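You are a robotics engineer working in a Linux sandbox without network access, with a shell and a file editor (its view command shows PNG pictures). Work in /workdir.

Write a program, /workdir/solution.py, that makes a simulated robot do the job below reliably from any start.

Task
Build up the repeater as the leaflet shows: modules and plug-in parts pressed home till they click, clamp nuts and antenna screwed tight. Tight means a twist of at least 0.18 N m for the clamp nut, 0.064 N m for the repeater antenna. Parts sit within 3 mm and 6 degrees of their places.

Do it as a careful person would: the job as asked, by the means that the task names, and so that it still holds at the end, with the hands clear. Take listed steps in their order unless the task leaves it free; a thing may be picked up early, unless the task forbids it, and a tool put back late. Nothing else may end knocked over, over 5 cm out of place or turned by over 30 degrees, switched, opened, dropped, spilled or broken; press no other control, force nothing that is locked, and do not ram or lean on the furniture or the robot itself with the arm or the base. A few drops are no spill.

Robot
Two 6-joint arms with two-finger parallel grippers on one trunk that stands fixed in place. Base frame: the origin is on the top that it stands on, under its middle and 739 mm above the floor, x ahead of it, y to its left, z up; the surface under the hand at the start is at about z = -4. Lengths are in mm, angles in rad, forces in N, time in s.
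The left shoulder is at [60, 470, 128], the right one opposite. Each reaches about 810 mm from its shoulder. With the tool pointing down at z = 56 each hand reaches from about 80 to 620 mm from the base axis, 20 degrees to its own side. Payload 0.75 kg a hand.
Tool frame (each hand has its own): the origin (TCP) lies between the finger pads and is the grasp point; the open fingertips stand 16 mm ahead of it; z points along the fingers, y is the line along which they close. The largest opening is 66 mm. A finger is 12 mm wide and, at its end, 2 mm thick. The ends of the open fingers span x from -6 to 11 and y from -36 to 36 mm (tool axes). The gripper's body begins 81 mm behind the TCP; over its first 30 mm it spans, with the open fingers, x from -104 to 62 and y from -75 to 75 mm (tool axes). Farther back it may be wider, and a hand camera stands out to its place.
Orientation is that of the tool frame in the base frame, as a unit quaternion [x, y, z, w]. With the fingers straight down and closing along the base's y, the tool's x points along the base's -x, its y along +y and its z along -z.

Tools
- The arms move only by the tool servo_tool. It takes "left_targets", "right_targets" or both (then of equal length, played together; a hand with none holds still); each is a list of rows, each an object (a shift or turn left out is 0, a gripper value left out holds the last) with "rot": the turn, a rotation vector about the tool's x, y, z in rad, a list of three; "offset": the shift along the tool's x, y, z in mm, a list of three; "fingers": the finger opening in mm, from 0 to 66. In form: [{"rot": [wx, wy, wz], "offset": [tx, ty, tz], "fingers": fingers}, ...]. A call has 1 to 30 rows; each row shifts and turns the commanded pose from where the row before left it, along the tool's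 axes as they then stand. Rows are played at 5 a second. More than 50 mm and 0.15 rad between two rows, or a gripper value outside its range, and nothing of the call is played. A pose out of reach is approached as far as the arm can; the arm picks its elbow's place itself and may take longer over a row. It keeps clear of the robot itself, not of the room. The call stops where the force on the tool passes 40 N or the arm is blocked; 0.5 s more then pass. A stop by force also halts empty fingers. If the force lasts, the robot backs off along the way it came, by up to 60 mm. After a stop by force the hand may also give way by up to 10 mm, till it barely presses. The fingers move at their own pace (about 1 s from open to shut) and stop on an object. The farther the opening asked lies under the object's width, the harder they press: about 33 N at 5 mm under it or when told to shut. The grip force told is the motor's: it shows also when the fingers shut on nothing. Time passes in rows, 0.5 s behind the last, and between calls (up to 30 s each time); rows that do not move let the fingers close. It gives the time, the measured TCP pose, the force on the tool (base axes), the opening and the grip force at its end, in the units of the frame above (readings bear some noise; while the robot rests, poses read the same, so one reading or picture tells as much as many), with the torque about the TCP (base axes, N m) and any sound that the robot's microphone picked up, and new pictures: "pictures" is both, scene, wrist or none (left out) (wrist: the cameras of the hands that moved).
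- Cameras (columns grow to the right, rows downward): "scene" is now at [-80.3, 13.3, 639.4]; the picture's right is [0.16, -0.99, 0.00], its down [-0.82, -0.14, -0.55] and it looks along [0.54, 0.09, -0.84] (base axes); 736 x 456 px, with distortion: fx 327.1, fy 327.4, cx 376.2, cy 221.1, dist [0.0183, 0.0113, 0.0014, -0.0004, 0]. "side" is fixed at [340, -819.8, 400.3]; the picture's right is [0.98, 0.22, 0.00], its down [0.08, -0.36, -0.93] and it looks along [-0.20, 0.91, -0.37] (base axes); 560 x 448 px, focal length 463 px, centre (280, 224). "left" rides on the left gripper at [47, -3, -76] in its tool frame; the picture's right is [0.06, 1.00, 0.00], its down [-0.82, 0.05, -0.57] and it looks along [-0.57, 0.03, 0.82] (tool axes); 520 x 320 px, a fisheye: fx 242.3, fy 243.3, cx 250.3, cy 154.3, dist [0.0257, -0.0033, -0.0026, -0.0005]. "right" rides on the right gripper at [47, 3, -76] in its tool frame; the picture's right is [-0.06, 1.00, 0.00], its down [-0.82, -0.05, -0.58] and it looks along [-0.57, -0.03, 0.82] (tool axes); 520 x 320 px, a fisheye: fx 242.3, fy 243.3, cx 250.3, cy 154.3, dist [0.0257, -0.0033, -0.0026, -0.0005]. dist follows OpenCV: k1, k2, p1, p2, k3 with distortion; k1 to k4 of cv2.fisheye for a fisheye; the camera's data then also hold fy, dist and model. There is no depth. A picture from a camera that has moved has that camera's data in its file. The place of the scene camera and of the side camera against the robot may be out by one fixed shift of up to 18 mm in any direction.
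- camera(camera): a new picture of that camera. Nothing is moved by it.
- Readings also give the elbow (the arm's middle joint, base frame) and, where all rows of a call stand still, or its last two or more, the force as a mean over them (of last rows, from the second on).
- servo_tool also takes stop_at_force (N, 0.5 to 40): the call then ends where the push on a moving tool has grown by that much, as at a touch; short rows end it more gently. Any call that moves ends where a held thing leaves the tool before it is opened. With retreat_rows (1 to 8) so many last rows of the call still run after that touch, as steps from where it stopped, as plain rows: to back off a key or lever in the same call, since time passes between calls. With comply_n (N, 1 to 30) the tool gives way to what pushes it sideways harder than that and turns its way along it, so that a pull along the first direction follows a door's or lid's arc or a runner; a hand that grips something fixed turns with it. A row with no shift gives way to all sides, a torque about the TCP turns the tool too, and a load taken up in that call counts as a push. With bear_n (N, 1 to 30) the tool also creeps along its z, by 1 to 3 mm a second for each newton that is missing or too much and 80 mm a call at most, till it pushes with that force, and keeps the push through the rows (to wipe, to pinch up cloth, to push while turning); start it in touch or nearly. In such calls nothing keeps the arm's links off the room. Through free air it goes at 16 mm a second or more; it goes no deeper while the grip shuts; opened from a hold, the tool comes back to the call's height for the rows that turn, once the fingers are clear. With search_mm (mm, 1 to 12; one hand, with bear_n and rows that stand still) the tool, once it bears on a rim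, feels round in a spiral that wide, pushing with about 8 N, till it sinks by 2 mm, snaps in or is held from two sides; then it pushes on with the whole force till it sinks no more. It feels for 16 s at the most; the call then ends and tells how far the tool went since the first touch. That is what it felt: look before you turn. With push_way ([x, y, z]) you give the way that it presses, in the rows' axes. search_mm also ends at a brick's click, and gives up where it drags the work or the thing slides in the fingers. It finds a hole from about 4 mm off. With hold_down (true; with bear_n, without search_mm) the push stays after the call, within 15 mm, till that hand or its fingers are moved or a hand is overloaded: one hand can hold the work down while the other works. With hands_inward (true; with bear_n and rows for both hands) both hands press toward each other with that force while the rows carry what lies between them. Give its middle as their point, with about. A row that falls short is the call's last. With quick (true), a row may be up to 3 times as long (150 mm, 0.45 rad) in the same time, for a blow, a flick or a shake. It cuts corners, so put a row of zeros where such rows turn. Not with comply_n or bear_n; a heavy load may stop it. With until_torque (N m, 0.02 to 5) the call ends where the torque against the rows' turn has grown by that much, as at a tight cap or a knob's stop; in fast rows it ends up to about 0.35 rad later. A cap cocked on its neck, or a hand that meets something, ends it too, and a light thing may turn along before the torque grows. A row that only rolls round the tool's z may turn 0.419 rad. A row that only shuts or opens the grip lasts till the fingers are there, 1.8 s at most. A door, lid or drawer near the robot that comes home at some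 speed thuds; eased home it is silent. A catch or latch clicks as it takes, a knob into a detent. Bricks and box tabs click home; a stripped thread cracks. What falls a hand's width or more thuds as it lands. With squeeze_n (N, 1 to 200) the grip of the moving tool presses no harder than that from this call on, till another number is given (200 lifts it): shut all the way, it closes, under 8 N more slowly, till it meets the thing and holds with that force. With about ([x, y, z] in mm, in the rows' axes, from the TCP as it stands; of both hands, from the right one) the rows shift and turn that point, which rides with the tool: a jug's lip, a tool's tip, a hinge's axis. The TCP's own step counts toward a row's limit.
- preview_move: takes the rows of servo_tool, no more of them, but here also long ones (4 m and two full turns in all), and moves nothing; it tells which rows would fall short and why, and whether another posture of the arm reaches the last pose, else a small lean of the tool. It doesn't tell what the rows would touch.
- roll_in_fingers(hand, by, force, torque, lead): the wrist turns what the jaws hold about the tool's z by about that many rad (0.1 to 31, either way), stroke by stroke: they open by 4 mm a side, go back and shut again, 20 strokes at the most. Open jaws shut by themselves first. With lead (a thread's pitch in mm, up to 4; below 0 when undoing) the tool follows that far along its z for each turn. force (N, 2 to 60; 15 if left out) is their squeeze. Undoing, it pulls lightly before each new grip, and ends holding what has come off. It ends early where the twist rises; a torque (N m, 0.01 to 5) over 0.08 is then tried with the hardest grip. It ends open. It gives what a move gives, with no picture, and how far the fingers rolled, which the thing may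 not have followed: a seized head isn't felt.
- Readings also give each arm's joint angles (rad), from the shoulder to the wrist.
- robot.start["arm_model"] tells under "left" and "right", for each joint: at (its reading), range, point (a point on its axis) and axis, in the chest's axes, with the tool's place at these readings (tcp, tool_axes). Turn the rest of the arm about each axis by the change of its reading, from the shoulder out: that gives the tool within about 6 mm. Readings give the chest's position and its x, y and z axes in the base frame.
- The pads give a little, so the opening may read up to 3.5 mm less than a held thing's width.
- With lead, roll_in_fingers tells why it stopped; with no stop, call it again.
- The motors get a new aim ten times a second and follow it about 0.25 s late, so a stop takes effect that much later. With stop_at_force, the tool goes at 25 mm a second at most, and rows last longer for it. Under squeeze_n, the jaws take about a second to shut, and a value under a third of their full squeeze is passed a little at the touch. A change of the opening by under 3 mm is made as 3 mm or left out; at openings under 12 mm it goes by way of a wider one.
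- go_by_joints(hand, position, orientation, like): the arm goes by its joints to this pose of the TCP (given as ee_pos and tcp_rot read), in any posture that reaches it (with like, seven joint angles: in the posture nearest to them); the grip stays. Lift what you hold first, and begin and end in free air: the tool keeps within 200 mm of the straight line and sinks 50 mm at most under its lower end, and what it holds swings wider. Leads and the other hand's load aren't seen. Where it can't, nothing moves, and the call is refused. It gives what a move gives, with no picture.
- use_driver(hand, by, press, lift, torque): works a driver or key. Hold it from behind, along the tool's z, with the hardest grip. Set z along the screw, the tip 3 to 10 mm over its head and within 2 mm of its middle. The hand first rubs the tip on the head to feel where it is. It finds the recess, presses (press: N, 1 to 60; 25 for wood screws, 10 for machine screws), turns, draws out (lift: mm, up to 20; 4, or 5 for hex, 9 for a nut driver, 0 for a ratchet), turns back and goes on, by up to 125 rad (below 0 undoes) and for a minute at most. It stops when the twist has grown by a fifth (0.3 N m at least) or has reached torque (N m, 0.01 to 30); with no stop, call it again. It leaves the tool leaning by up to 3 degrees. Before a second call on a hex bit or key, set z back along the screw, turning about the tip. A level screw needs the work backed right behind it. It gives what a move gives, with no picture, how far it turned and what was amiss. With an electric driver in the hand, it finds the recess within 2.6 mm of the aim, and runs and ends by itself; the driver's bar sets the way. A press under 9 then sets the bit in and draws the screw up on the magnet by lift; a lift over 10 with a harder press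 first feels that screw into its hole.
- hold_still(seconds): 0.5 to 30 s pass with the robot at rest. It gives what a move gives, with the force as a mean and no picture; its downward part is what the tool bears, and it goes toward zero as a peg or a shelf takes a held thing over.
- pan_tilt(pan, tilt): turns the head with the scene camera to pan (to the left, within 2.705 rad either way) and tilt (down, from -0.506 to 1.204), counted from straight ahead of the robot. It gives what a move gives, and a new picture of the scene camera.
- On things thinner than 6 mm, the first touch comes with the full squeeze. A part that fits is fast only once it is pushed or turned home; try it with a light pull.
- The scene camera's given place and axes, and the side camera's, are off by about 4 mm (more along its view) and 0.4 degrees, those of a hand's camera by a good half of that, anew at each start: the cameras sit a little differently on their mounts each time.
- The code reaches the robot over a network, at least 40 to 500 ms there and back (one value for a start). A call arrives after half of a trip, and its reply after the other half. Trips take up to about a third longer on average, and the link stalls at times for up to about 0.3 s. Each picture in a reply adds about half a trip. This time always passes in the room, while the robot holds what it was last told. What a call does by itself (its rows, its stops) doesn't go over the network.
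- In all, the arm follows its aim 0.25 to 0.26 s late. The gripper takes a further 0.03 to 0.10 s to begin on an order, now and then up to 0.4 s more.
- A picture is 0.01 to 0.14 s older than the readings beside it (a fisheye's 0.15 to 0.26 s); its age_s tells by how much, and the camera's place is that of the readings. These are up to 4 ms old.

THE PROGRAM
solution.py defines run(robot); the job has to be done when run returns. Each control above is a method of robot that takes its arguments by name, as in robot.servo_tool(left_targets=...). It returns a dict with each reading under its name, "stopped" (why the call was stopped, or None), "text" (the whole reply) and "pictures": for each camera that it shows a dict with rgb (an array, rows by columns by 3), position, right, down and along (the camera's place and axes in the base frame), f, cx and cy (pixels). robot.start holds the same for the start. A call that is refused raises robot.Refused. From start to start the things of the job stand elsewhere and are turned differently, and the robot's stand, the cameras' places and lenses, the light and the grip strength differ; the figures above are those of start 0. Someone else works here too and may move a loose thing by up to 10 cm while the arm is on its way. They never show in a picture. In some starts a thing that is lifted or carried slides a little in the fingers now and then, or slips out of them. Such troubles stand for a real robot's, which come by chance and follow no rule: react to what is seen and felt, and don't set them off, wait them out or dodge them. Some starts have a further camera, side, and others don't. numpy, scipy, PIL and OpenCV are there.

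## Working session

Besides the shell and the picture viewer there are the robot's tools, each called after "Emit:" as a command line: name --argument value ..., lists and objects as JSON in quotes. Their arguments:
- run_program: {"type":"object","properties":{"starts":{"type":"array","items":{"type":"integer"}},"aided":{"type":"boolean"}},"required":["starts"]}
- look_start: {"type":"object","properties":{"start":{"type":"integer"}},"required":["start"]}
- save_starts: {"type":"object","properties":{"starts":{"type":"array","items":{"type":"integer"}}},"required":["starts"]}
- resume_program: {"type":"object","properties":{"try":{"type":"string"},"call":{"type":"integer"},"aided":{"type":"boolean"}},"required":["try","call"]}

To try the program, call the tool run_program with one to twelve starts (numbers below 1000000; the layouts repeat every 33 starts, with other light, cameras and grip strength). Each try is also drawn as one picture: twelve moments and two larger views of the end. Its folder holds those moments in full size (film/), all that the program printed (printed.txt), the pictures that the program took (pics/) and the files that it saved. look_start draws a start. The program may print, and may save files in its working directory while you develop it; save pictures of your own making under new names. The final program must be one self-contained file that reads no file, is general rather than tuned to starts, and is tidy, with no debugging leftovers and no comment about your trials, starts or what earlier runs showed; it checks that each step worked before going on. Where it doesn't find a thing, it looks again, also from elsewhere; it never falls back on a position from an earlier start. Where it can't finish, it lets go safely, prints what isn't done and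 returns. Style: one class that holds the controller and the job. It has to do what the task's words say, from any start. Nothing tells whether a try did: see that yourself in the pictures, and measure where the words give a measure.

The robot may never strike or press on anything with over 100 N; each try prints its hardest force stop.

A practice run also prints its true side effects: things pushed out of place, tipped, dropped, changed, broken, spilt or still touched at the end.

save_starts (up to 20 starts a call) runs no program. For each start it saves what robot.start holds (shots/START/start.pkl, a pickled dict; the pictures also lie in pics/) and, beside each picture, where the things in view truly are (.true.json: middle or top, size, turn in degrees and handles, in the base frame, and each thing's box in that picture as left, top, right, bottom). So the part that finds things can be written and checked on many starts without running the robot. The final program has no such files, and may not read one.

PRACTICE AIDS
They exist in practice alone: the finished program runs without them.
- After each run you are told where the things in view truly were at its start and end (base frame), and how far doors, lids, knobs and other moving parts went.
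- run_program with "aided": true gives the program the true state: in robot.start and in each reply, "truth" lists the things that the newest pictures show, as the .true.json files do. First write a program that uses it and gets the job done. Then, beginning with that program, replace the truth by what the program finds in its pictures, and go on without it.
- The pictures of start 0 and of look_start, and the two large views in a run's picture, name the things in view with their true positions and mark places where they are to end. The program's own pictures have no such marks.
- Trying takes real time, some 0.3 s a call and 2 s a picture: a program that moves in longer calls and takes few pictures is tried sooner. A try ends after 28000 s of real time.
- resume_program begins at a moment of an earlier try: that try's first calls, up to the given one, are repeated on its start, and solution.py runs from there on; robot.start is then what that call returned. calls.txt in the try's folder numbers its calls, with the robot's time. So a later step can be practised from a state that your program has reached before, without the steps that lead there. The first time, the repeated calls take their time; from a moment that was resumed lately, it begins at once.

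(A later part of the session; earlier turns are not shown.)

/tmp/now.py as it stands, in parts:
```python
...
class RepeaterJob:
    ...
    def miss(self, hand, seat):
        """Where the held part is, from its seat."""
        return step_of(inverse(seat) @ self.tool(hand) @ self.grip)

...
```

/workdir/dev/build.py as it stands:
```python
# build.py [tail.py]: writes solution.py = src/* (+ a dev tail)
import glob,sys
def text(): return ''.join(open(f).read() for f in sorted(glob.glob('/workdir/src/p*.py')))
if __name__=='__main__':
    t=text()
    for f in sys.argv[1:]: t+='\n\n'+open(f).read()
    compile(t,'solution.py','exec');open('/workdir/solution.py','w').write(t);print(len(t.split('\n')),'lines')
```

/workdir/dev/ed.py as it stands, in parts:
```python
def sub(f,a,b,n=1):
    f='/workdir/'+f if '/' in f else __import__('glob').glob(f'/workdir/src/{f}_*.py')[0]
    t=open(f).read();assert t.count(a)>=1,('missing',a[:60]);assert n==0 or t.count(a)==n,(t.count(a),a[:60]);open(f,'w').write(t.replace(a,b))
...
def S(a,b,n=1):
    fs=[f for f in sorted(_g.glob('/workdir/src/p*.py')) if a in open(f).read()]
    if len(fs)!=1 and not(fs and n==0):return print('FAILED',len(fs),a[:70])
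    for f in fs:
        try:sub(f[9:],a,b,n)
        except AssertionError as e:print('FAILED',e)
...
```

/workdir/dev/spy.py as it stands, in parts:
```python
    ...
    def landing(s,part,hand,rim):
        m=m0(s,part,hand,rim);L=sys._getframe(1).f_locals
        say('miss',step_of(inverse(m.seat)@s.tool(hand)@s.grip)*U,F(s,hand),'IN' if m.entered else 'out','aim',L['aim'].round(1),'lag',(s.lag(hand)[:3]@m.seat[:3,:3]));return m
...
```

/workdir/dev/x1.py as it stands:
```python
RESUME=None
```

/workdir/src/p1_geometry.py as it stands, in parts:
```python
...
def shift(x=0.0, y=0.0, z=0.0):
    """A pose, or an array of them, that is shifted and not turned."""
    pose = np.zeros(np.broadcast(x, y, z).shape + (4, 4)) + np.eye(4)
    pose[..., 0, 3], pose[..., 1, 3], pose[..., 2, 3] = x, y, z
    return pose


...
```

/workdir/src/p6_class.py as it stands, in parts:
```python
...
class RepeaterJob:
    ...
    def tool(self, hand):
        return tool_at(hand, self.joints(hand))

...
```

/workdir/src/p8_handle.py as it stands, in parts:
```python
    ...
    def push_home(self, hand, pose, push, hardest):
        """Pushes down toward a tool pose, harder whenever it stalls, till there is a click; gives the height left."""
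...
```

```bash
cd /workdir && python dev/sum.py fuse $(ls runs | grep -E "^03[0-2]_") | sed 's/i[0-9]* //g' | cut -c1-220
```

```text
283#438 rear fuse: Prw26 0>0 set3 Plw26 -38>52 SLID1/0 (0.5,-0.3 h6.1 f20) H13:6 H18:3 <snap> H20:-0 98s 
283#475 front fuse: Prw26 0>0 Plw26 -45>45 (-0.2,-0.5 h5.2 f13) H13:4 <snap> H18:0 93s 
284#482 rear fuse: Prw26 -8>-8 set-3 Plw26 -38>52 (0.5,0.5 h6.3 f15) H13:6 H18:6 <snap> H23:-0 93s 
284#517 front fuse: Prw26 0>0 Plw26 -52>38 SLID1/0 (0.8,0.3 h5.9 f16) H13:6 H18:3 H20:2 H22:1 H27:1 (-0.0,0.1 h2.1 f2) p6:2 p8:2 p13:2 <snap> p18:0 103s 
288#473 rear fuse: Prw26 0>0 Plw26 -38>52 SLID2/9 !use it has slid too far in the fingers lay_down Plw26 -39>52 SLID2/3 (-0.5,0.1 h4.7 f11) H13:4 <snap> H18:0 131s 
288#525 front fuse: Prw26 7>8 Plw26 -45>45 (-0.7,0.4 h4.9 f11) H13:5 H18:5 H23:5 H28:4 SLID1/2 (-0.1,0.0 h2.2 f-3) p6:4 p8:4 p13:4 <snap> p18:0 118s 
290#480 rear fuse: Prw26 7>8 Plw26 -38>52 (0.5,-0.4 h6.3 f13) H13:6 H18:3 H20:1 <snap> H22:1 88s 
290#513 front fuse: Prw26 0>0 Plw26 -52>38 (0.8,-0.5 h5.1 f14) H13:5 H18:1 <snap> H20:-1 108s 
291#486 rear fuse: Prw26 7>8 Plw26 -38>52 SLID2/1 (1.0,-0.2 h6.8 f15) (0.3,0.0 h6.0 f11) H13:6 H18:6 H23:2 <snap> H25:1 99s 
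291#525 front fuse: Prw26 -0>0 Prw26 -45>45 SLID1/0 (-0.7,0.7 h4.0 f7) H13:4 H18:4 H23:1 <snap> H25:-3 96s 
293#466 rear fuse: Plw26 0>0 SLID2/0 Plw26 -38>52 (0.8,-0.3 h5.6 f13) H13:5 H18:1 <snap> H20:-1 84s 
293#497 front fuse: Plw26 -37>52 SLID1/1 (0.9,1.3 h5.3 f16) H13:3 H15:2 H20:2 H25:2 (0.4,0.8 h2.7 f4) p6:2 p8:2 p13:2 <snap> p18:-1 91s 
294#453 rear fuse: Prw26 0>0 Plw26 -38>52 SLID1/8 (0.2,0.9 h7.3 f15) (-0.7,0.3 h5.5 f11) H13:5 H18:5 <snap> H23:0 86s 
294#489 front fuse: Prw28 15>15 Plw26 -52>38 SLID2/7 (0.5,0.4 h4.0 f14) H13:4 H18:0 H20:0 H25:-0 (0.1,0.3 h0.9 f5) p6:2 p8:2 p13:2 <snap> p18:0 102s 
295#477 rear fuse: Plw26 -37>52 SLID3/5 (0.5,0.1 h5.7 f19) H13:6 H18:5 H23:5 H28:5 (0.2,-0.1 h5.2 f4) p6:7 p11:6 p16:4 p21:4 <snap> p26:0 82s 
295#510 front fuse: Plw26 15>15 set-1 Plw26 -45>45 SLID1/0 (0.3,-0.1 h5.2 f14) H13:5 H18:2 <snap> H20:0 104s 
296#459 rear fuse: Plw26 7>8 Plw26 -38>52 SLID2/2 (0.9,-0.3 h5.5 f12) H13:4 H18:4 H23:2 H25:1 SLID1/2 (0.2,0.2 h1.8 f5) p6:1 p8:1 p13:1 <snap> p18:-2 107s 
296#503 front fuse: Prw26 -0>0 Plw26 -38>52 SLID1/1 (-0.1,-0.1 h5.0 f10) H13:5 H18:3 H20:3 H25:3 (0.3,1.0 h2.5 f6) p6:2 p8:2 p13:2 <snap> p18:-2 108s 
265#522 rear fuse: Plw26 0>0 Plw26 -38>52 set5 SLID1/1 (-0.2,-0.5 h4.9 f12) H13:5 H18:4 <snap> H23:1 109s 
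265#560 front fuse: Prw26 -7>-8 set-4 Plw26 -45>45 (-0.6,-0.2 h5.5 f15) H13:6 H18:6 H23:6 H28:6 (-0.6,-0.2 h5.5 f5) p6:6 p11:6 p16:4 <snap> p18:-0 122s 
268#476 rear fuse: Plw26 -38>52 SLID1/2 (3.0,0.5 h8.7 f14) (-0.5,-0.7 h5.6 f11) H13:6 H18:5 <snap> H23:1 74s 
268#503 front fuse: Prw26 -0>0 Plw26 -52>38 !front fuse it is not where it was SEARCH Plw26 -37>52 SLID0/0 (0.1,0.6 h3.8 f10) H13:2 H15:2 H20:2 H25:2 (0.0,0.4 h3.0 f5) p6:4 p8:4 p13:4 <snap> p18:-1 158s 
269#472 rear fuse: Prw26 7>8 Plw26 -38>52 SLID5/2 SLID1/7 (0.8,-0.1 h6.3 f12) (-0.7,0.6 h4.8 f10) H13:5 H18:2 H20:2 <snap> H25:-3 106s 
269#511 front fuse: NOPLAN plan_drag Prw26 -7>-8 Plw26 -45>45 SLID2/0 (0.4,0.8 h5.5 f14) H13:5 H18:4 <snap> H23:-1 137s 
271#490 rear fuse: Plw26 -38>52 SLID2/0 (0.6,-0.1 h5.6 f14) H13:6 H18:5 H23:1 <snap> H25:-0 74s 
271#514 front fuse: Prw26 -0>0 Plw26 -52>38 SLID0/0 (0.7,0.0 h4.8 f12) H13:4 H18:4 H23:0 ! force on the tool passed its limit at lay_down Plw26 -45>45 SLID1/0 (0.1,0.5 h4.2 f9) H13:3 H15:1 H17:1 H22:1 H27:1 (0.3,0.5 h1.1
272#513 rear fuse: NOPLAN plan_drag Plw26 -8>-8 Plw26 -38>52 SLID1/1 (0.5,-0.1 h6.4 f14) H13:6 H18:6 <snap> H23:0 113s 
272#552 front fuse: Plw26 0>0 Plw26 -52>38 SLID1/0 SLID0/0 (-0.3,-0.3 h4.7 f13) H13:5 H18:4 H23:3 <snap> H25:-2 88s 
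282#437 rear fuse: Prw26 -0>0 Plw26 -38>52 SLID1/0 (0.2,-0.2 h4.6 f11) H13:3 <snap> H15:-1 78s 
282#466 front fuse: Prw26 -0>0 Plw26 -52>38 SLID1/6 (0.1,-0.7 h5.0 f12) H13:5 H18:3 <snap> H20:-1 90s 
286#467 rear fuse: Prw26 7>8 !held thing left the tool; the commande Plw26 -38>52 (1.0,0.1 h6.9 f14) (-0.3,0.1 h5.7 f11) H13:6 H18:5 <snap> H23:1 100s 
286#502 front fuse: Prw26 2>15 Plw26 -52>38 set2 (-0.2,-0.1 h5.0 f12) H13:4 H18:2 H23:2 (-0.1,0.1 h2.6 f8) p6:2 p8:2 p13:2 <snap> p18:-0 131s 
292#477 rear fuse: Plw26 23>23 Plw26 -38>52 set-1 (-0.0,-0.4 h5.5 f11) H13:5 H18:5 <snap> H23:-0 70s 
292#509 front fuse: Prw26 0>0 Plw26 -52>38 SLID1/0 SLID1/0 (0.3,-0.7 h4.7 f12) H13:4 H18:2 <snap> H20:-1 88s 
297#469 rear fuse: Plw26 -0>0 Plw26 -38>52 (0.6,-0.2 h5.0 f16) H13:5 H18:3 <snap> H20:-1 68s 
297#498 front fuse: Prw28 0>0 Plw26 -45>45 set-0 (0.1,-0.3 h5.4 f14) H13:5 H18:5 H23:4 <snap> H25:-1 101s 
299#488 rear fuse: Prw26 0>0 Plw26 -38>52 SLID1/1 (0.1,-0.6 h4.7 f12) H13:4 H18:4 <snap> H23:-1 89s 
299#521 front fuse: Prw26 0>0 Plw26 -45>45 set0 (0.2,-0.5 h4.5 f9) H13:4 H18:3 <snap> H23:-1 87s 
303#452 rear fuse: Prw26 -0>0 Plw26 -38>52 (0.8,0.0 h5.7 f17) H13:5 H18:3 <snap> H20:-1 82s 
303#484 front fuse: Prw26 0>0 Plw26 -45>45 SLID1/1 (0.5,-0.1 h6.9 f12) SLID1/5 (-0.2,0.6 h6.1 f12) H13:6 H18:5 <snap> H23:-0 101s 
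306#442 rear fuse: Prw26 -0>0 Plw26 -38>52 SLID1/1 (0.7,-0.4 h6.1 f14) H13:5 H18:5 <snap> H23:-1 81s 
306#475 front fuse: Prw26 8>8 Plw26 -52>38 (-0.6,3.3 h7.4 f9) (1.1,0.1 h5.9 f14) H13:6 H18:6 H23:6 H28:3 ! force on the tool passed its limit at lay_down Plw26 -45>45 SLID1/0 (0.0,0.4 h4.2 f11) H13:4 H18:2 H20:1 H25:1 (0
308#454 rear fuse: Plw26 -1>0 set-3 Plw26 -38>52 SLID1/2 (0.2,-0.3 h6.5 f10) H13:6 H18:3 <snap> H20:1 92s 
308#487 front fuse: Plw26 -45>45 SLID2/0 (1.0,-0.3 h7.0 f13) (0.2,0.1 h6.0 f14) H13:6 H18:6 H23:5 H28:4 (0.1,-0.1 h4.8 f4) p6:3 p8:3 p13:3 <snap> p18:-1 73s 
309#471 rear fuse: Prw26 -45>45 (0.6,0.4 h4.5 f2) H13:4 H18:4 H23:4 H28:1 <snap> H30:-3 57s 
309#492 front fuse: Plw26 -38>52 set-0 SLID10/2 (-0.7,0.5 h5.2 f12) H13:4 H18:2 H20:2 H25:2 (-0.2,0.4 h1.7 f6) p6:1 p8:1 p13:1 <snap> p18:-2 79s 
310#460 rear fuse: Prw26 15>15 Plw26 -38>52 set0 (0.9,0.5 h5.7 f14) H13:5 H18:3 H20:3 H25:3 (0.4,-0.1 h2.7 f7) p6:3 p8:3 p13:3 <snap> p18:-0 101s 
310#504 front fuse: Prw28 -15>-15 Plw26 -52>38 (0.7,0.1 h5.4 f14) H13:5 H18:5 H23:4 ! force on the tool passed its limit at lay_down SLID1/0 Plw26 -53>38 set1 SLID1/1 (0.9,0.2 h6.3 f16) H13:6 H18:6 H23:4 SLID0/0 (0.4,-0.
311#488 rear fuse: Prw26 0>0 Plw26 -38>52 SLID2/1 SLID1/3 (0.6,0.4 h6.8 f17) (0.6,-0.7 h6.4 f15) (-1.5,1.3 h7.9 f14) (0.4,-0.5 h6.2 f11) H13:6 H18:6 H23:5 (0.0,-0.4 h5.5 f5) p6:8 p11:6 p13:5 p18:4 p23:2 <snap> p25:0 119s
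311#543 front fuse: Prw26 -6>8 Plw26 -45>45 SLID3/4 SLID1/0 (0.6,-0.3 h6.1 f15) H13:6 H18:6 H23:6 <snap> H28:1 94s 
```

```bash
cd /workdir && cp -r src src_bak_ctx13 && cat > dev/e1.py <<'EOF'
from ed import *
S('''                self.push_home(hand, shift(z=-max(landing.miss[2], 2)) @ self.tool(hand), 13, 31)
''','''                # A fuse is held at a slant and jams under a hard push; the fingertips press it home later.
                hardest = 24 if part.kind == "fuse" else 31
                self.push_home(hand, shift(z=-max(landing.miss[2], 2)) @ self.tool(hand), 13, hardest)
''')
EOF
cd dev && python e1.py; cd .. && python - <<'EOF'
import re
t=open('src/p3_vision.py').read()
t=re.sub(r'\n{4,}','\n\n\n',t)
open('src/p3_vision.py','w').write(t)
EOF
python dev/build.py && python dev/lint.py | grep -v "unused local"; python dev/build.py dev/spy.py dev/x1.py
```

```text
2160 lines
unused top run
longest line 132
2279 lines
```

Emit:
run_program --starts '[312,313,314,318,320,322,300,302,321,298,304,325]' --aided true

```text
start 312: the program ran to its end; ended at 1982 s after 740 calls; force stops 0; side effects: none; picture: runs/033_start312/film.png
truly, at the start (base frame, mm): clamp bar middle [238.0, 40.0, 9.0], turned -92.0 degrees; power module middle [467.0, 372.0, 8.0], turned -89.0 degrees; receiver module middle [183.0, 272.0, 8.0], turned -7.0 degrees; control module middle [388.0, 528.0, 8.0], turned -81.0 degrees; transmitter module middle [314.0, 313.0, 8.0], turned -31.0 degrees; orange link plug middle [217.0, -420.0, -2.0], turned -178.0 degrees; white link plug middle [347.0, -413.0, -2.0], turned -173.0 degrees; black link plug middle [212.0, -174.0, -2.0], turned 72.0 degrees; purple channel crystal middle [334.0, -122.0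, -2.0], turned 63.0 degrees; teal channel crystal middle [516.0, -223.0, -2.0], turned 163.0 degrees; pink channel crystal middle [169.0, -45.0, -2.0], turned 78.0 degrees; brown channel crystal middle [532.0, -387.0, -2.0], turned 74.0 degrees; blade fuse middle [105.0, 84.0, -3.0], turned 162.0 degrees; blade fuse middle [474.0, -414.0, -3.0], turned -41.0 degrees; plan key middle [273.0, -348.0, 23.0], turned -91.0 degrees; squelch knob middle [334.0, -348.0, 19.0], turned 129.0 degrees
truly, at the end (base frame, mm): clamp bar middle [399.0, 39.0, 69.0], turned -92.0 degrees; power module middle [355.0, 118.0, 34.0], turned -91.0 degrees; receiver module middle [354.0, 66.0, 34.0], turned -92.0 degrees; control module middle [353.0, 14.0, 39.0], turned -91.0 degrees; transmitter module middle [351.0, -38.0, 34.0], turned -92.0 degrees; orange link plug middle [307.0, 94.0, 69.0], turned 89.0 degrees; white link plug middle [305.0, 42.0, 69.0], turned 89.0 degrees; black link plug middle [304.0, -10.0, 69.0], turned 89.0 degrees; purple channel crystal middle [338.0, 67.0, 72.0], turned 88.0 degrees; teal channel crystal middle [368.0, 66.0, 72.0], turned 88.0 degrees; pink channel crystal middle [335.0, -37.0, 72.0], turned 88.0 degrees; brown channel crystal middle [365.0, -38.0, 72.0], turned 88.0 degrees; blade fuse middle [370.0, 118.0, 70.0], turned 88.0 degrees; blade fuse middle [340.0, 119.0, 71.0], turned 89.0 degrees; plan key middle [337.0, 15.0, 77.0], turned -92.0 degrees; squelch knob middle [367.0, 14.0, 73.0], turned 157.0 degrees
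#740 The repeater is built up.

start 313: the program ran to its end; ended at 2529 s after 897 calls; force stops 0; side effects: none; picture: runs/033_start313/film.png
truly, at the start (base frame, mm): clamp bar middle [121.0, 16.0, 12.0], turned -94.0 degrees; power module middle [274.0, 496.0, 11.0], turned 163.0 degrees; receiver module middle [243.0, 236.0, 11.0], turned -88.0 degrees; control module middle [153.0, 347.0, 11.0], turned -69.0 degrees; transmitter module middle [376.0, 353.0, 11.0], turned -1.0 degrees; orange link plug middle [35.0, -132.0, 1.0], turned 92.0 degrees; white link plug middle [183.0, -186.0, 1.0], turned 112.0 degrees; black link plug middle [141.0, -323.0, 1.0], turned 160.0 degrees; purple channel crystal middle [411.0, -35.0, 0.0], turned -83.0 degrees; teal channel crystal middle [535.0, -192.0, 0.0], turned -124.0 degrees; pink channel crystal middle [111.0, -179.0, 0.0], turned 46.0 degrees; brown channel crystal middle [205.0, -411.0, 0.0], turned -105.0 degrees; blade fuse middle [376.0, -119.0, -1.0], turned 107.0 degrees; blade fuse middle [182.0, -7.0, -1.0], turned -17.0 degrees; plan key middle [253.0, -352.0, 26.0], turned -86.0 degrees; squelch knob middle [451.0, -340.0, 4.0], turned 178.0 degrees
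truly, at the end (base frame, mm): clamp bar middle [343.0, 44.0, 71.0], turned -87.0 degrees; power module middle [293.0, 120.0, 36.0], turned -86.0 degrees; receiver module middle [296.0, 68.0, 36.0], turned -86.0 degrees; control module middle [299.0, 16.0, 41.0], turned -86.0 degrees; transmitter module middle [303.0, -36.0, 37.0], turned -86.0 degrees; orange link plug middle [246.0, 91.0, 72.0], turned 95.0 degrees; white link plug middle [250.0, 39.0, 72.0], turned 94.0 degrees; black link plug middle [253.0, -13.0, 72.0], turned 94.0 degrees; purple channel crystal middle [280.0, 67.0, 75.0], turned 94.0 degrees; teal channel crystal middle [310.0, 69.0, 74.0], turned 94.0 degrees; pink channel crystal middle [287.0, -37.0, 75.0], turned 94.0 degrees; brown channel crystal middle [317.0, -35.0, 75.0], turned 94.0 degrees; blade fuse middle [307.0, 121.0, 72.0], turned 94.0 degrees; blade fuse middle [277.0, 119.0, 73.0], turned -86.0 degrees; plan key middle [284.0, 14.0, 80.0], turned 94.0 degrees; squelch knob middle [313.0, 17.0, 76.0], turned -16.0 degrees
#571 teal crystal it hangs by its edge
#730 squelch knob it is not seen
#755 squelch knob it is not seen
#897 The repeater is built up.

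start 314: the program ran to its end; ended at 2043 s after 787 calls; force stops 0; side effects: none; picture: runs/033_start314/film.png
truly, at the start (base frame, mm): clamp bar middle [221.0, 80.0, 13.0], turned -89.0 degrees; power module middle [333.0, 372.0, 12.0], turned 97.0 degrees; receiver module middle [126.0, 181.0, 12.0], turned -159.0 degrees; control module middle [261.0, 275.0, 12.0], turned -93.0 degrees; transmitter module middle [482.0, 388.0, 12.0], turned 94.0 degrees; orange link plug middle [455.0, 48.0, 2.0], turned -63.0 degrees; white link plug middle [646.0, -219.0, 2.0], turned 30.0 degrees; black link plug middle [157.0, -374.0, 2.0], turned 154.0 degrees; purple channel crystal middle [494.0, -249.0, 1.0], turned -109.0 degrees; teal channel crystal middle [555.0, -300.0, 1.0], turned -123.0 degrees; pink channel crystal middle [210.0, -265.0, 1.0], turned -43.0 degrees; brown channel crystal middle [92.0, -70.0, 1.0], turned -172.0 degrees; blade fuse middle [163.0, -8.0, 0.0], turned -8.0 degrees; blade fuse middle [488.0, -172.0, 0.0], turned 84.0 degrees; plan key middle [252.0, -316.0, 27.0], turned -92.0 degrees; squelch knob middle [147.0, -153.0, 5.0], turned -174.0 degrees
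truly, at the end (base frame, mm): clamp bar middle [384.0, 68.0, 72.0], turned -93.0 degrees; power module middle [342.0, 149.0, 38.0], turned -92.0 degrees; receiver module middle [339.0, 97.0, 38.0], turned -92.0 degrees; control module middle [337.0, 45.0, 43.0], turned -92.0 degrees; transmitter module middle [335.0, -7.0, 38.0], turned -93.0 degrees; orange link plug middle [293.0, 125.0, 73.0], turned 87.0 degrees; white link plug middle [290.0, 73.0, 73.0], turned 87.0 degrees; black link plug middle [288.0, 21.0, 73.0], turned 88.0 degrees; purple channel crystal middle [323.0, 98.0, 76.0], turned 88.0 degrees; teal channel crystal middle [353.0, 97.0, 76.0], turned 88.0 degrees; pink channel crystal middle [319.0, -6.0, 76.0], turned 88.0 degrees; brown channel crystal middle [349.0, -7.0, 76.0], turned 87.0 degrees; blade fuse middle [326.0, 150.0, 74.0], turned 87.0 degrees; blade fuse middle [356.0, 149.0, 74.0], turned 87.0 degrees; plan key middle [321.0, 46.0, 81.0], turned 87.0 degrees; squelch knob middle [351.0, 45.0, 77.0], turned 96.0 degrees
#393 orange link the held thing left the tool; the commande
#787 The repeater is built up.

start 318: the program ran to its end; ended at 2262 s after 858 calls; force stops 0; side effects: none; picture: runs/033_start318/film.png
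truly, at the start (base frame, mm): clamp bar middle [244.0, -12.0, 11.0], turned -87.0 degrees; power module middle [445.0, 236.0, 10.0], turned 0.0 degrees; receiver module middle [293.0, 319.0, 10.0], turned -54.0 degrees; control module middle [238.0, 485.0, 10.0], turned -162.0 degrees; transmitter module middle [237.0, 191.0, 10.0], turned -97.0 degrees; orange link plug middle [102.0, -181.0, 0.0], turned 174.0 degrees; white link plug middle [149.0, -322.0, 0.0], turned -21.0 degrees; black link plug middle [165.0, 50.0, 0.0], turned -16.0 degrees; purple channel crystal middle [157.0, -129.0, 0.0], turned -162.0 degrees; teal channel crystal middle [531.0, -302.0, 0.0], turned -180.0 degrees; pink channel crystal middle [550.0, -348.0, 0.0], turned 116.0 degrees; brown channel crystal middle [476.0, -74.0, 0.0], turned -75.0 degrees; blade fuse middle [460.0, 69.0, -1.0], turned 144.0 degrees; blade fuse middle [281.0, -478.0, -1.0], turned -9.0 degrees; plan key middle [307.0, -389.0, 25.0], turned -86.0 degrees; squelch knob middle [214.0, -164.0, 3.0], turned 77.0 degrees
truly, at the end (base frame, mm): clamp bar middle [398.0, 7.0, 71.0], turned -87.0 degrees; power module middle [347.0, 82.0, 36.0], turned -87.0 degrees; receiver module middle [350.0, 30.0, 36.0], turned -87.0 degrees; control module middle [354.0, -21.0, 41.0], turned -87.0 degrees; transmitter module middle [357.0, -73.0, 36.0], turned -86.0 degrees; orange link plug middle [301.0, 54.0, 71.0], turned 93.0 degrees; white link plug middle [304.0, 2.0, 71.0], turned 94.0 degrees; black link plug middle [307.0, -50.0, 71.0], turned 94.0 degrees; purple channel crystal middle [335.0, 30.0, 74.0], turned 95.0 degrees; teal channel crystal middle [364.0, 31.0, 74.0], turned 94.0 degrees;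 pink channel crystal middle [341.0, -74.0, 74.0], turned 94.0 degrees; brown channel crystal middle [371.0, -72.0, 74.0], turned 94.0 degrees; blade fuse middle [361.0, 83.0, 72.0], turned 93.0 degrees; blade fuse middle [331.0, 81.0, 73.0], turned 93.0 degrees; plan key middle [338.0, -23.0, 79.0], turned -86.0 degrees; squelch knob middle [368.0, -21.0, 75.0], turned -15.0 degrees
#236 left clamp nut the fingers did not close on it
#254 left clamp nut the held thing left the tool; the commande
#487 orange link it hangs by its edge
#858 The repeater is built up.

start 320: the program ran to its end; ended at 1927 s after 769 calls; force stops 0; side effects: none; picture: runs/033_start320/film.png
truly, at the start (base frame, mm): clamp bar middle [222.0, 164.0, 11.0], turned -81.0 degrees; power module middle [595.0, 421.0, 10.0], turned -126.0 degrees; receiver module middle [262.0, 534.0, 10.0], turned 80.0 degrees; control module middle [117.0, 270.0, 10.0], turned 180.0 degrees; transmitter module middle [441.0, 335.0, 10.0], turned 166.0 degrees; orange link plug middle [45.0, -128.0, 0.0], turned 17.0 degrees; white link plug middle [178.0, -193.0, 0.0], turned 49.0 degrees; black link plug middle [119.0, 50.0, 0.0], turned 9.0 degrees; purple channel crystal middle [520.0, -364.0, -1.0], turned -9.0 degrees; teal channel crystal middle [112.0, -259.0, -1.0], turned 179.0 degrees; pink channel crystal middle [359.0, -70.0, -1.0], turned -4.0 degrees; brown channel crystal middle [610.0, -209.0, -1.0], turned -156.0 degrees; blade fuse middle [215.0, -59.0, -2.0], turned -4.0 degrees; blade fuse middle [190.0, -385.0, -2.0], turned -146.0 degrees; plan key middle [258.0, -300.0, 25.0], turned -93.0 degrees; squelch knob middle [474.0, -382.0, 3.0], turned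 -50.0 degrees
truly, at the end (base frame, mm): clamp bar middle [393.0, 84.0, 70.0], turned -93.0 degrees; power module middle [351.0, 164.0, 35.0], turned -93.0 degrees; receiver module middle [349.0, 112.0, 35.0], turned -93.0 degrees; control module middle [346.0, 60.0, 41.0], turned -93.0 degrees; transmitter module middle [343.0, 8.0, 36.0], turned -93.0 degrees; orange link plug middle [302.0, 140.0, 71.0], turned 86.0 degrees; white link plug middle [299.0, 88.0, 71.0], turned 88.0 degrees; black link plug middle [297.0, 37.0, 71.0], turned 88.0 degrees; purple channel crystal middle [333.0, 113.0, 74.0], turned 87.0 degrees; teal channel crystal middle [363.0, 111.0, 74.0], turned 87.0 degrees; pink channel crystal middle [327.0, 9.0, 74.0], turned 88.0 degrees; brown channel crystal middle [357.0, 7.0, 74.0], turned 87.0 degrees; blade fuse middle [365.0, 163.0, 72.0], turned 87.0 degrees; blade fuse middle [335.0, 165.0, 72.0], turned 87.0 degrees; plan key middle [330.0, 60.0, 79.0], turned -94.0 degrees; squelch knob middle [360.0, 59.0, 75.0], turned -68.0 degrees
#769 The repeater is built up.

start 322: the program ran to its end; ended at 1930 s after 792 calls; force stops 0; side effects: none; picture: runs/033_start322/film.png
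truly, at the start (base frame, mm): clamp bar middle [250.0, 100.0, 14.0], turned -93.0 degrees; power module middle [633.0, 358.0, 13.0], turned 79.0 degrees; receiver module middle [433.0, 283.0, 27.0], turned -81.0 degrees; control module middle [388.0, 418.0, 13.0], turned -167.0 degrees; transmitter module middle [268.0, 301.0, 13.0], turned 103.0 degrees; orange link plug middle [534.0, -235.0, 3.0], turned -162.0 degrees; white link plug middle [93.0, 14.0, 3.0], turned -40.0 degrees; black link plug middle [170.0, 99.0, 3.0], turned 138.0 degrees; purple channel crystal middle [346.0, -95.0, 12.0], turned -7.0 degrees; teal channel crystal middle [346.0, -82.0, 3.0], turned 175.0 degrees; pink channel crystal middle [550.0, -357.0, 3.0], turned -5.0 degrees; brown channel crystal middle [483.0, -51.0, 3.0], turned -9.0 degrees; blade fuse middle [160.0, -47.0, 2.0], turned 148.0 degrees; blade fuse middle [492.0, 22.0, 2.0], turned 17.0 degrees; plan key middle [268.0, -314.0, 28.0], turned -96.0 degrees; squelch knob middle [487.0, -315.0, 6.0], turned -141.0 degrees
truly, at the end (base frame, mm): clamp bar middle [423.0, 63.0, 74.0], turned -96.0 degrees; power module middle [387.0, 145.0, 39.0], turned -96.0 degrees; receiver module middle [381.0, 93.0, 39.0], turned -96.0 degrees; control module middle [376.0, 41.0, 44.0], turned -96.0 degrees; transmitter module middle [370.0, -10.0, 39.0], turned -96.0 degrees; orange link plug middle [336.0, 124.0, 75.0], turned 84.0 degrees; white link plug middle [331.0, 72.0, 75.0], turned 84.0 degrees; black link plug middle [325.0, 21.0, 75.0], turned 83.0 degrees; purple channel crystal middle [365.0, 95.0, 77.0], turned -96.0 degrees; teal channel crystal middle [395.0, 92.0, 77.0], turned 83.0 degrees; pink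 channel crystal middle [354.0, -9.0, 78.0], turned 84.0 degrees; brown channel crystal middle [384.0, -12.0, 78.0], turned 85.0 degrees; blade fuse middle [371.0, 147.0, 76.0], turned 84.0 degrees; blade fuse middle [401.0, 144.0, 76.0], turned 83.0 degrees; plan key middle [360.0, 42.0, 83.0], turned 83.0 degrees; squelch knob middle [390.0, 40.0, 78.0], turned 2.0 degrees
#792 The repeater is built up.

start 300: the program ran to its end; ended at 2044 s after 804 calls; force stops 0; side effects: none; picture: runs/033_start300/film.png
truly, at the start (base frame, mm): clamp bar middle [198.0, 48.0, 12.0], turned -99.0 degrees; power module middle [450.0, 425.0, 11.0], turned 76.0 degrees; receiver module middle [242.0, 276.0, 11.0], turned -147.0 degrees; control module middle [264.0, 432.0, 11.0], turned -109.0 degrees; transmitter module middle [425.0, 286.0, 11.0], turned -59.0 degrees; orange link plug middle [321.0, -224.0, 18.0], turned -87.0 degrees; white link plug middle [185.0, -259.0, 1.0], turned 29.0 degrees; black link plug middle [192.0, -139.0, 1.0], turned -176.0 degrees; purple channel crystal middle [631.0, -196.0, 1.0], turned -91.0 degrees; teal channel crystal middle [251.0, -247.0, 1.0], turned 151.0 degrees; pink channel crystal middle [283.0, -388.0, 1.0], turned 138.0 degrees; brown channel crystal middle [550.0, -189.0, 1.0], turned 159.0 degrees; blade fuse middle [252.0, -317.0, 0.0], turned 91.0 degrees; blade fuse middle [500.0, -52.0, 0.0], turned 175.0 degrees; plan key middle [328.0, -343.0, 26.0], turned -87.0 degrees; squelch knob middle [463.0, -384.0, 4.0], turned -60.0 degrees
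truly, at the end (base frame, mm): clamp bar middle [422.0, 52.0, 72.0], turned -87.0 degrees; power module middle [373.0, 127.0, 37.0], turned -87.0 degrees; receiver module middle [376.0, 75.0, 37.0], turned -87.0 degrees; control module middle [378.0, 24.0, 42.0], turned -87.0 degrees; transmitter module middle [381.0, -28.0, 37.0], turned -87.0 degrees; orange link plug middle [327.0, 99.0, 72.0], turned -87.0 degrees; white link plug middle [329.0, 47.0, 72.0], turned 93.0 degrees; black link plug middle [332.0, -5.0, 72.0], turned 92.0 degrees; purple channel crystal middle [360.0, 75.0, 75.0], turned 93.0 degrees; teal channel crystal middle [390.0, 76.0, 75.0], turned 93.0 degrees; pink channel crystal middle [365.0, -29.0, 75.0], turned 92.0 degrees; brown channel crystal middle [395.0, -28.0, 75.0], turned 93.0 degrees; blade fuse middle [358.0, 126.0, 73.0], turned 93.0 degrees; blade fuse middle [388.0, 128.0, 73.0], turned 93.0 degrees; plan key middle [363.0, 23.0, 81.0], turned -87.0 degrees; squelch knob middle [392.0, 24.0, 76.0], turned -102.0 degrees
#768 antenna it does not stand in its seat
#804 The repeater is built up.

start 302: the program ran to its end; ended at 1800 s after 737 calls; force stops 0; side effects: none; picture: runs/033_start302/film.png
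truly, at the start (base frame, mm): clamp bar middle [214.0, 54.0, 14.0], turned -77.0 degrees; power module middle [375.0, 366.0, 27.0], turned -100.0 degrees; receiver module middle [170.0, 283.0, 13.0], turned 8.0 degrees; control module middle [395.0, 510.0, 13.0], turned 68.0 degrees; transmitter module middle [326.0, 252.0, 13.0], turned -10.0 degrees; orange link plug middle [600.0, -335.0, 3.0], turned 26.0 degrees; white link plug middle [216.0, -162.0, 3.0], turned -76.0 degrees; black link plug middle [140.0, -4.0, 3.0], turned 39.0 degrees; purple channel crystal middle [159.0, -212.0, 3.0], turned 110.0 degrees; teal channel crystal middle [523.0, -183.0, 3.0], turned -109.0 degrees; pink channel crystal middle [127.0, -332.0, 3.0], turned -27.0 degrees; brown channel crystal middle [295.0, -422.0, 3.0], turned 114.0 degrees; blade fuse middle [432.0, -114.0, 2.0], turned 68.0 degrees; blade fuse middle [471.0, -21.0, 2.0], turned -81.0 degrees; plan key middle [301.0, -349.0, 28.0], turned -87.0 degrees; squelch knob middle [515.0, -285.0, 6.0], turned -50.0 degrees
truly, at the end (base frame, mm): clamp bar middle [398.0, 45.0, 74.0], turned -88.0 degrees; power module middle [348.0, 121.0, 39.0], turned -87.0 degrees; receiver module middle [351.0, 69.0, 39.0], turned -88.0 degrees; control module middle [353.0, 17.0, 44.0], turned -87.0 degrees; transmitter module middle [356.0, -35.0, 39.0], turned -87.0 degrees; orange link plug middle [302.0, 93.0, 74.0], turned 92.0 degrees; white link plug middle [304.0, 41.0, 74.0], turned 93.0 degrees; black link plug middle [306.0, -11.0, 74.0], turned 93.0 degrees; purple channel crystal middle [335.0, 69.0, 77.0], turned 94.0 degrees; teal channel crystal middle [365.0, 70.0, 77.0], turned 93.0 degrees; pink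 channel crystal middle [340.0, -35.0, 77.0], turned 92.0 degrees; brown channel crystal middle [370.0, -34.0, 77.0], turned 93.0 degrees; blade fuse middle [363.0, 122.0, 75.0], turned 92.0 degrees; blade fuse middle [333.0, 120.0, 76.0], turned 92.0 degrees; plan key middle [337.0, 16.0, 82.0], turned -87.0 degrees; squelch knob middle [367.0, 18.0, 78.0], turned 140.0 degrees
#737 The repeater is built up.

start 321: the program ran to its end; ended at 2813 s after 945 calls; force stops 0; side effects: none; picture: runs/033_start321/film.png
truly, at the start (base frame, mm): clamp bar middle [252.0, 185.0, 12.0], turned -93.0 degrees; power module middle [455.0, 568.0, 11.0], turned 14.0 degrees; receiver module middle [431.0, 425.0, 11.0], turned -54.0 degrees; control module middle [323.0, 597.0, 11.0], turned -3.0 degrees; transmitter module middle [284.0, 458.0, 11.0], turned 96.0 degrees; orange link plug middle [138.0, -41.0, 1.0], turned 128.0 degrees; white link plug middle [469.0, 30.0, 1.0], turned -14.0 degrees; black link plug middle [503.0, -60.0, 1.0], turned -3.0 degrees; purple channel crystal middle [117.0, -226.0, 0.0], turned -90.0 degrees; teal channel crystal middle [483.0, 121.0, 0.0], turned 128.0 degrees; pink channel crystal middle [239.0, -87.0, 0.0], turned 173.0 degrees; brown channel crystal middle [176.0, 68.0, 0.0], turned -176.0 degrees; blade fuse middle [206.0, -200.0, -1.0], turned 135.0 degrees; blade fuse middle [502.0, -223.0, -1.0], turned -1.0 degrees; plan key middle [275.0, -191.0, 26.0], turned -94.0 degrees; squelch knob middle [526.0, -149.0, 4.0], turned -157.0 degrees
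truly, at the end (base frame, mm): clamp bar middle [420.0, 188.0, 72.0], turned 86.0 degrees; power module middle [381.0, 270.0, 37.0], turned -94.0 degrees; receiver module middle [377.0, 218.0, 37.0], turned -94.0 degrees; control module middle [373.0, 166.0, 42.0], turned -94.0 degrees; transmitter module middle [369.0, 114.0, 37.0], turned -94.0 degrees; orange link plug middle [331.0, 248.0, 72.0], turned 86.0 degrees; white link plug middle [327.0, 196.0, 72.0], turned 86.0 degrees; black link plug middle [323.0, 144.0, 72.0], turned 86.0 degrees; purple channel crystal middle [361.0, 219.0, 75.0], turned 86.0 degrees; teal channel crystal middle [391.0, 217.0, 75.0], turned 86.0 degrees; pink channel crystal middle [353.0, 116.0, 75.0], turned 86.0 degrees; brown channel crystal middle [383.0, 114.0, 75.0], turned 85.0 degrees; blade fuse middle [395.0, 269.0, 73.0], turned 85.0 degrees; blade fuse middle [365.0, 271.0, 73.0], turned 85.0 degrees; plan key middle [357.0, 168.0, 80.0], turned -93.0 degrees; squelch knob middle [387.0, 165.0, 76.0], turned -115.0 degrees
#545 rear fuse it has slid too far in the fingers
#945 The repeater is built up.

start 298: the program ran to its end; ended at 2848 s after 1040 calls; force stops 0; side effects: none; picture: runs/033_start298/film.png
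truly, at the start (base frame, mm): clamp bar middle [186.0, 216.0, 7.0], turned -72.0 degrees; power module middle [382.0, 532.0, 6.0], turned -4.0 degrees; receiver module middle [100.0, 240.0, 6.0], turned -174.0 degrees; control module middle [142.0, 660.0, 6.0], turned 168.0 degrees; transmitter module middle [209.0, 478.0, 6.0], turned -170.0 degrees; orange link plug middle [95.0, -58.0, -4.0], turned 165.0 degrees; white link plug middle [366.0, -245.0, -4.0], turned -155.0 degrees; black link plug middle [429.0, -244.0, -4.0], turned -148.0 degrees; purple channel crystal middle [199.0, 34.0, -4.0], turned 49.0 degrees; teal channel crystal middle [531.0, -47.0, -4.0], turned -37.0 degrees; pink channel crystal middle [449.0, 66.0, -4.0], turned 61.0 degrees; brown channel crystal middle [47.0, 93.0, -4.0], turned -49.0 degrees; blade fuse middle [478.0, -64.0, -5.0], turned 118.0 degrees; blade fuse middle [202.0, -55.0, -5.0], turned -26.0 degrees; plan key middle [284.0, -192.0, 21.0], turned -85.0 degrees; squelch knob middle [528.0, -105.0, -1.0], turned -96.0 degrees
truly, at the end (base frame, mm): clamp bar middle [365.0, 208.0, 67.0], turned -85.0 degrees; power module middle [312.0, 280.0, 32.0], turned -85.0 degrees; receiver module middle [317.0, 229.0, 32.0], turned -85.0 degrees; control module middle [321.0, 177.0, 37.0], turned -85.0 degrees; transmitter module middle [326.0, 125.0, 32.0], turned -85.0 degrees; orange link plug middle [267.0, 250.0, 67.0], turned 95.0 degrees; white link plug middle [271.0, 198.0, 67.0], turned 95.0 degrees; black link plug middle [276.0, 147.0, 67.0], turned 94.0 degrees; purple channel crystal middle [301.0, 227.0, 70.0], turned -85.0 degrees; teal channel crystal middle [331.0, 230.0, 70.0], turned 95.0 degrees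; pink channel crystal middle [310.0, 123.0, 71.0], turned 95.0 degrees; brown channel crystal middle [340.0, 126.0, 70.0], turned 94.0 degrees; blade fuse middle [296.0, 279.0, 68.0], turned -85.0 degrees; blade fuse middle [326.0, 282.0, 68.0], turned 95.0 degrees; plan key middle [306.0, 176.0, 75.0], turned 95.0 degrees; squelch knob middle [335.0, 178.0, 71.0], turned -122.0 degrees
#133 control module it is not seen
#148 control module it is not seen
#157 control module the fingers are blocked
#172 control module out of reach
#220 control module it is not seen
#245 control module it is not seen
#703 front fuse it is not where it was
#1040 The repeater is built up.

start 304: the program ran to its end; ended at 1089 s after 276 calls; force stops 0; side effects: none; picture: runs/033_start304/film.png
truly, at the start (base frame, mm): clamp bar middle [231.0, 76.0, 16.0], turned -89.0 degrees; power module middle [399.0, 345.0, 15.0], turned 88.0 degrees; receiver module middle [481.0, 118.0, 15.0], turned -176.0 degrees; control module middle [229.0, 511.0, 15.0], turned -136.0 degrees; transmitter module middle [221.0, 355.0, 15.0], turned 116.0 degrees; orange link plug middle [601.0, -219.0, 5.0], turned 177.0 degrees; white link plug middle [234.0, -399.0, 5.0], turned 5.0 degrees; black link plug middle [143.0, 31.0, 5.0], turned 122.0 degrees; purple channel crystal middle [131.0, -34.0, 5.0], turned 73.0 degrees; teal channel crystal middle [168.0, 169.0, 5.0], turned 50.0 degrees; pink channel crystal middle [407.0, -381.0, 5.0], turned 87.0 degrees; brown channel crystal middle [193.0, -66.0, 5.0], turned -170.0 degrees; blade fuse middle [217.0, -121.0, 4.0], turned -159.0 degrees; blade fuse middle [159.0, -188.0, 4.0], turned -136.0 degrees; plan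 key middle [307.0, -327.0, 30.0], turned -87.0 degrees; squelch knob middle [211.0, -334.0, 8.0], turned 119.0 degrees
truly, at the end (base frame, mm): clamp bar middle [231.0, 76.0, 16.0], turned -89.0 degrees; power module middle [356.0, 144.0, 41.0], turned -88.0 degrees; receiver module middle [358.0, 92.0, 42.0], turned -87.0 degrees; control module middle [361.0, 40.0, 63.0], turned -87.0 degrees; transmitter module middle [221.0, 355.0, 15.0], turned 116.0 degrees; orange link plug middle [601.0, -219.0, 5.0], turned 177.0 degrees; white link plug middle [234.0, -399.0, 5.0], turned 5.0 degrees; black link plug middle [143.0, 31.0, 5.0], turned 122.0 degrees; purple channel crystal middle [131.0, -34.0, 5.0], turned 73.0 degrees; teal channel crystal middle [168.0, 169.0, 5.0], turned 50.0 degrees; pink channel crystal middle [407.0, -381.0, 5.0], turned 87.0 degrees; brown channel crystal middle [193.0, -66.0, 5.0], turned -170.0 degrees; blade fuse middle [217.0, -121.0, 4.0], turned -159.0 degrees; blade fuse middle [159.0, -188.0, 4.0], turned -136.0 degrees; plan key middle [307.0, -327.0, 30.0], turned -87.0 degrees; squelch knob middle [211.0, -334.0, 8.0], turned 119.0 degrees
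#23 power module it is not where it was
#145 control module it does not stand in its seat
#165 control module it is not seen
#185 control module it is not seen
#205 control module it is not seen
#224 control module it is not seen
#239 control module it is not seen
#258 control module it is not seen
#274 control module it is not seen
#276 Not done: control module, transmitter module, clamp bar, left clamp nut, right clamp nut, orange link, white link, black link, rear fuse, front fuse, teal crystal, purple crystal, brown crystal, pink crystal, squelch knob, plan key, antenna.

start 325: the program ran to its end; ended at 2954 s after 1012 calls; force stops 2, the hardest at 40 N; side effects: none; picture: runs/033_start325/film.png
truly, at the start (base frame, mm): clamp bar middle [203.0, 83.0, 12.0], turned -89.0 degrees; power module middle [360.0, 607.0, 11.0], turned -47.0 degrees; receiver module middle [99.0, 113.0, 11.0], turned 7.0 degrees; control module middle [420.0, 368.0, 11.0], turned -87.0 degrees; transmitter module middle [258.0, 307.0, 11.0], turned 28.0 degrees; orange link plug middle [130.0, -231.0, 1.0], turned 125.0 degrees; white link plug middle [167.0, -326.0, 1.0], turned 128.0 degrees; black link plug middle [456.0, 48.0, 1.0], turned 52.0 degrees; purple channel crystal middle [137.0, -25.0, 0.0], turned 8.0 degrees; teal channel crystal middle [236.0, 96.0, 0.0], turned 23.0 degrees; pink channel crystal middle [217.0, -182.0, 0.0], turned -37.0 degrees; brown channel crystal middle [531.0, -206.0, 0.0], turned -100.0 degrees; blade fuse middle [236.0, -8.0, -1.0], turned 48.0 degrees; blade fuse middle [215.0, -93.0, -1.0], turned -77.0 degrees; plan key middle [272.0, -307.0, 26.0], turned -89.0 degrees; squelch knob middle [319.0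, -392.0, 5.0], turned -4.0 degrees
truly, at the end (base frame, mm): clamp bar middle [383.0, 84.0, 72.0], turned -90.0 degrees; power module middle [337.0, 162.0, 37.0], turned -90.0 degrees; receiver module middle [337.0, 110.0, 37.0], turned -89.0 degrees; control module middle [338.0, 58.0, 42.0], turned -89.0 degrees; transmitter module middle [338.0, 6.0, 37.0], turned -89.0 degrees; orange link plug middle [289.0, 136.0, 72.0], turned 90.0 degrees; white link plug middle [290.0, 83.0, 72.0], turned 90.0 degrees; black link plug middle [290.0, 31.0, 72.0], turned 90.0 degrees; purple channel crystal middle [321.0, 110.0, 75.0], turned 91.0 degrees; teal channel crystal middle [351.0, 110.0, 75.0], turned 90.0 degrees; pink channel crystal middle [322.0, 6.0, 75.0], turned 90.0 degrees; brown channel crystal middle [352.0, 6.0, 75.0], turned 90.0 degrees; blade fuse middle [321.0, 162.0, 73.0], turned -89.0 degrees; blade fuse middle [351.0, 162.0, 73.0], turned 90.0 degrees; plan key middle [322.0, 58.0, 80.0], turned -89.0 degrees; squelch knob middle [352.0, 58.0, 76.0], turned 69.0 degrees
#631 purple crystal the force on the tool passed its limit at 
#785 squelch knob the force on the tool passed its limit at 
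#933 antenna it does not go in
#1012 The repeater is built up.
```

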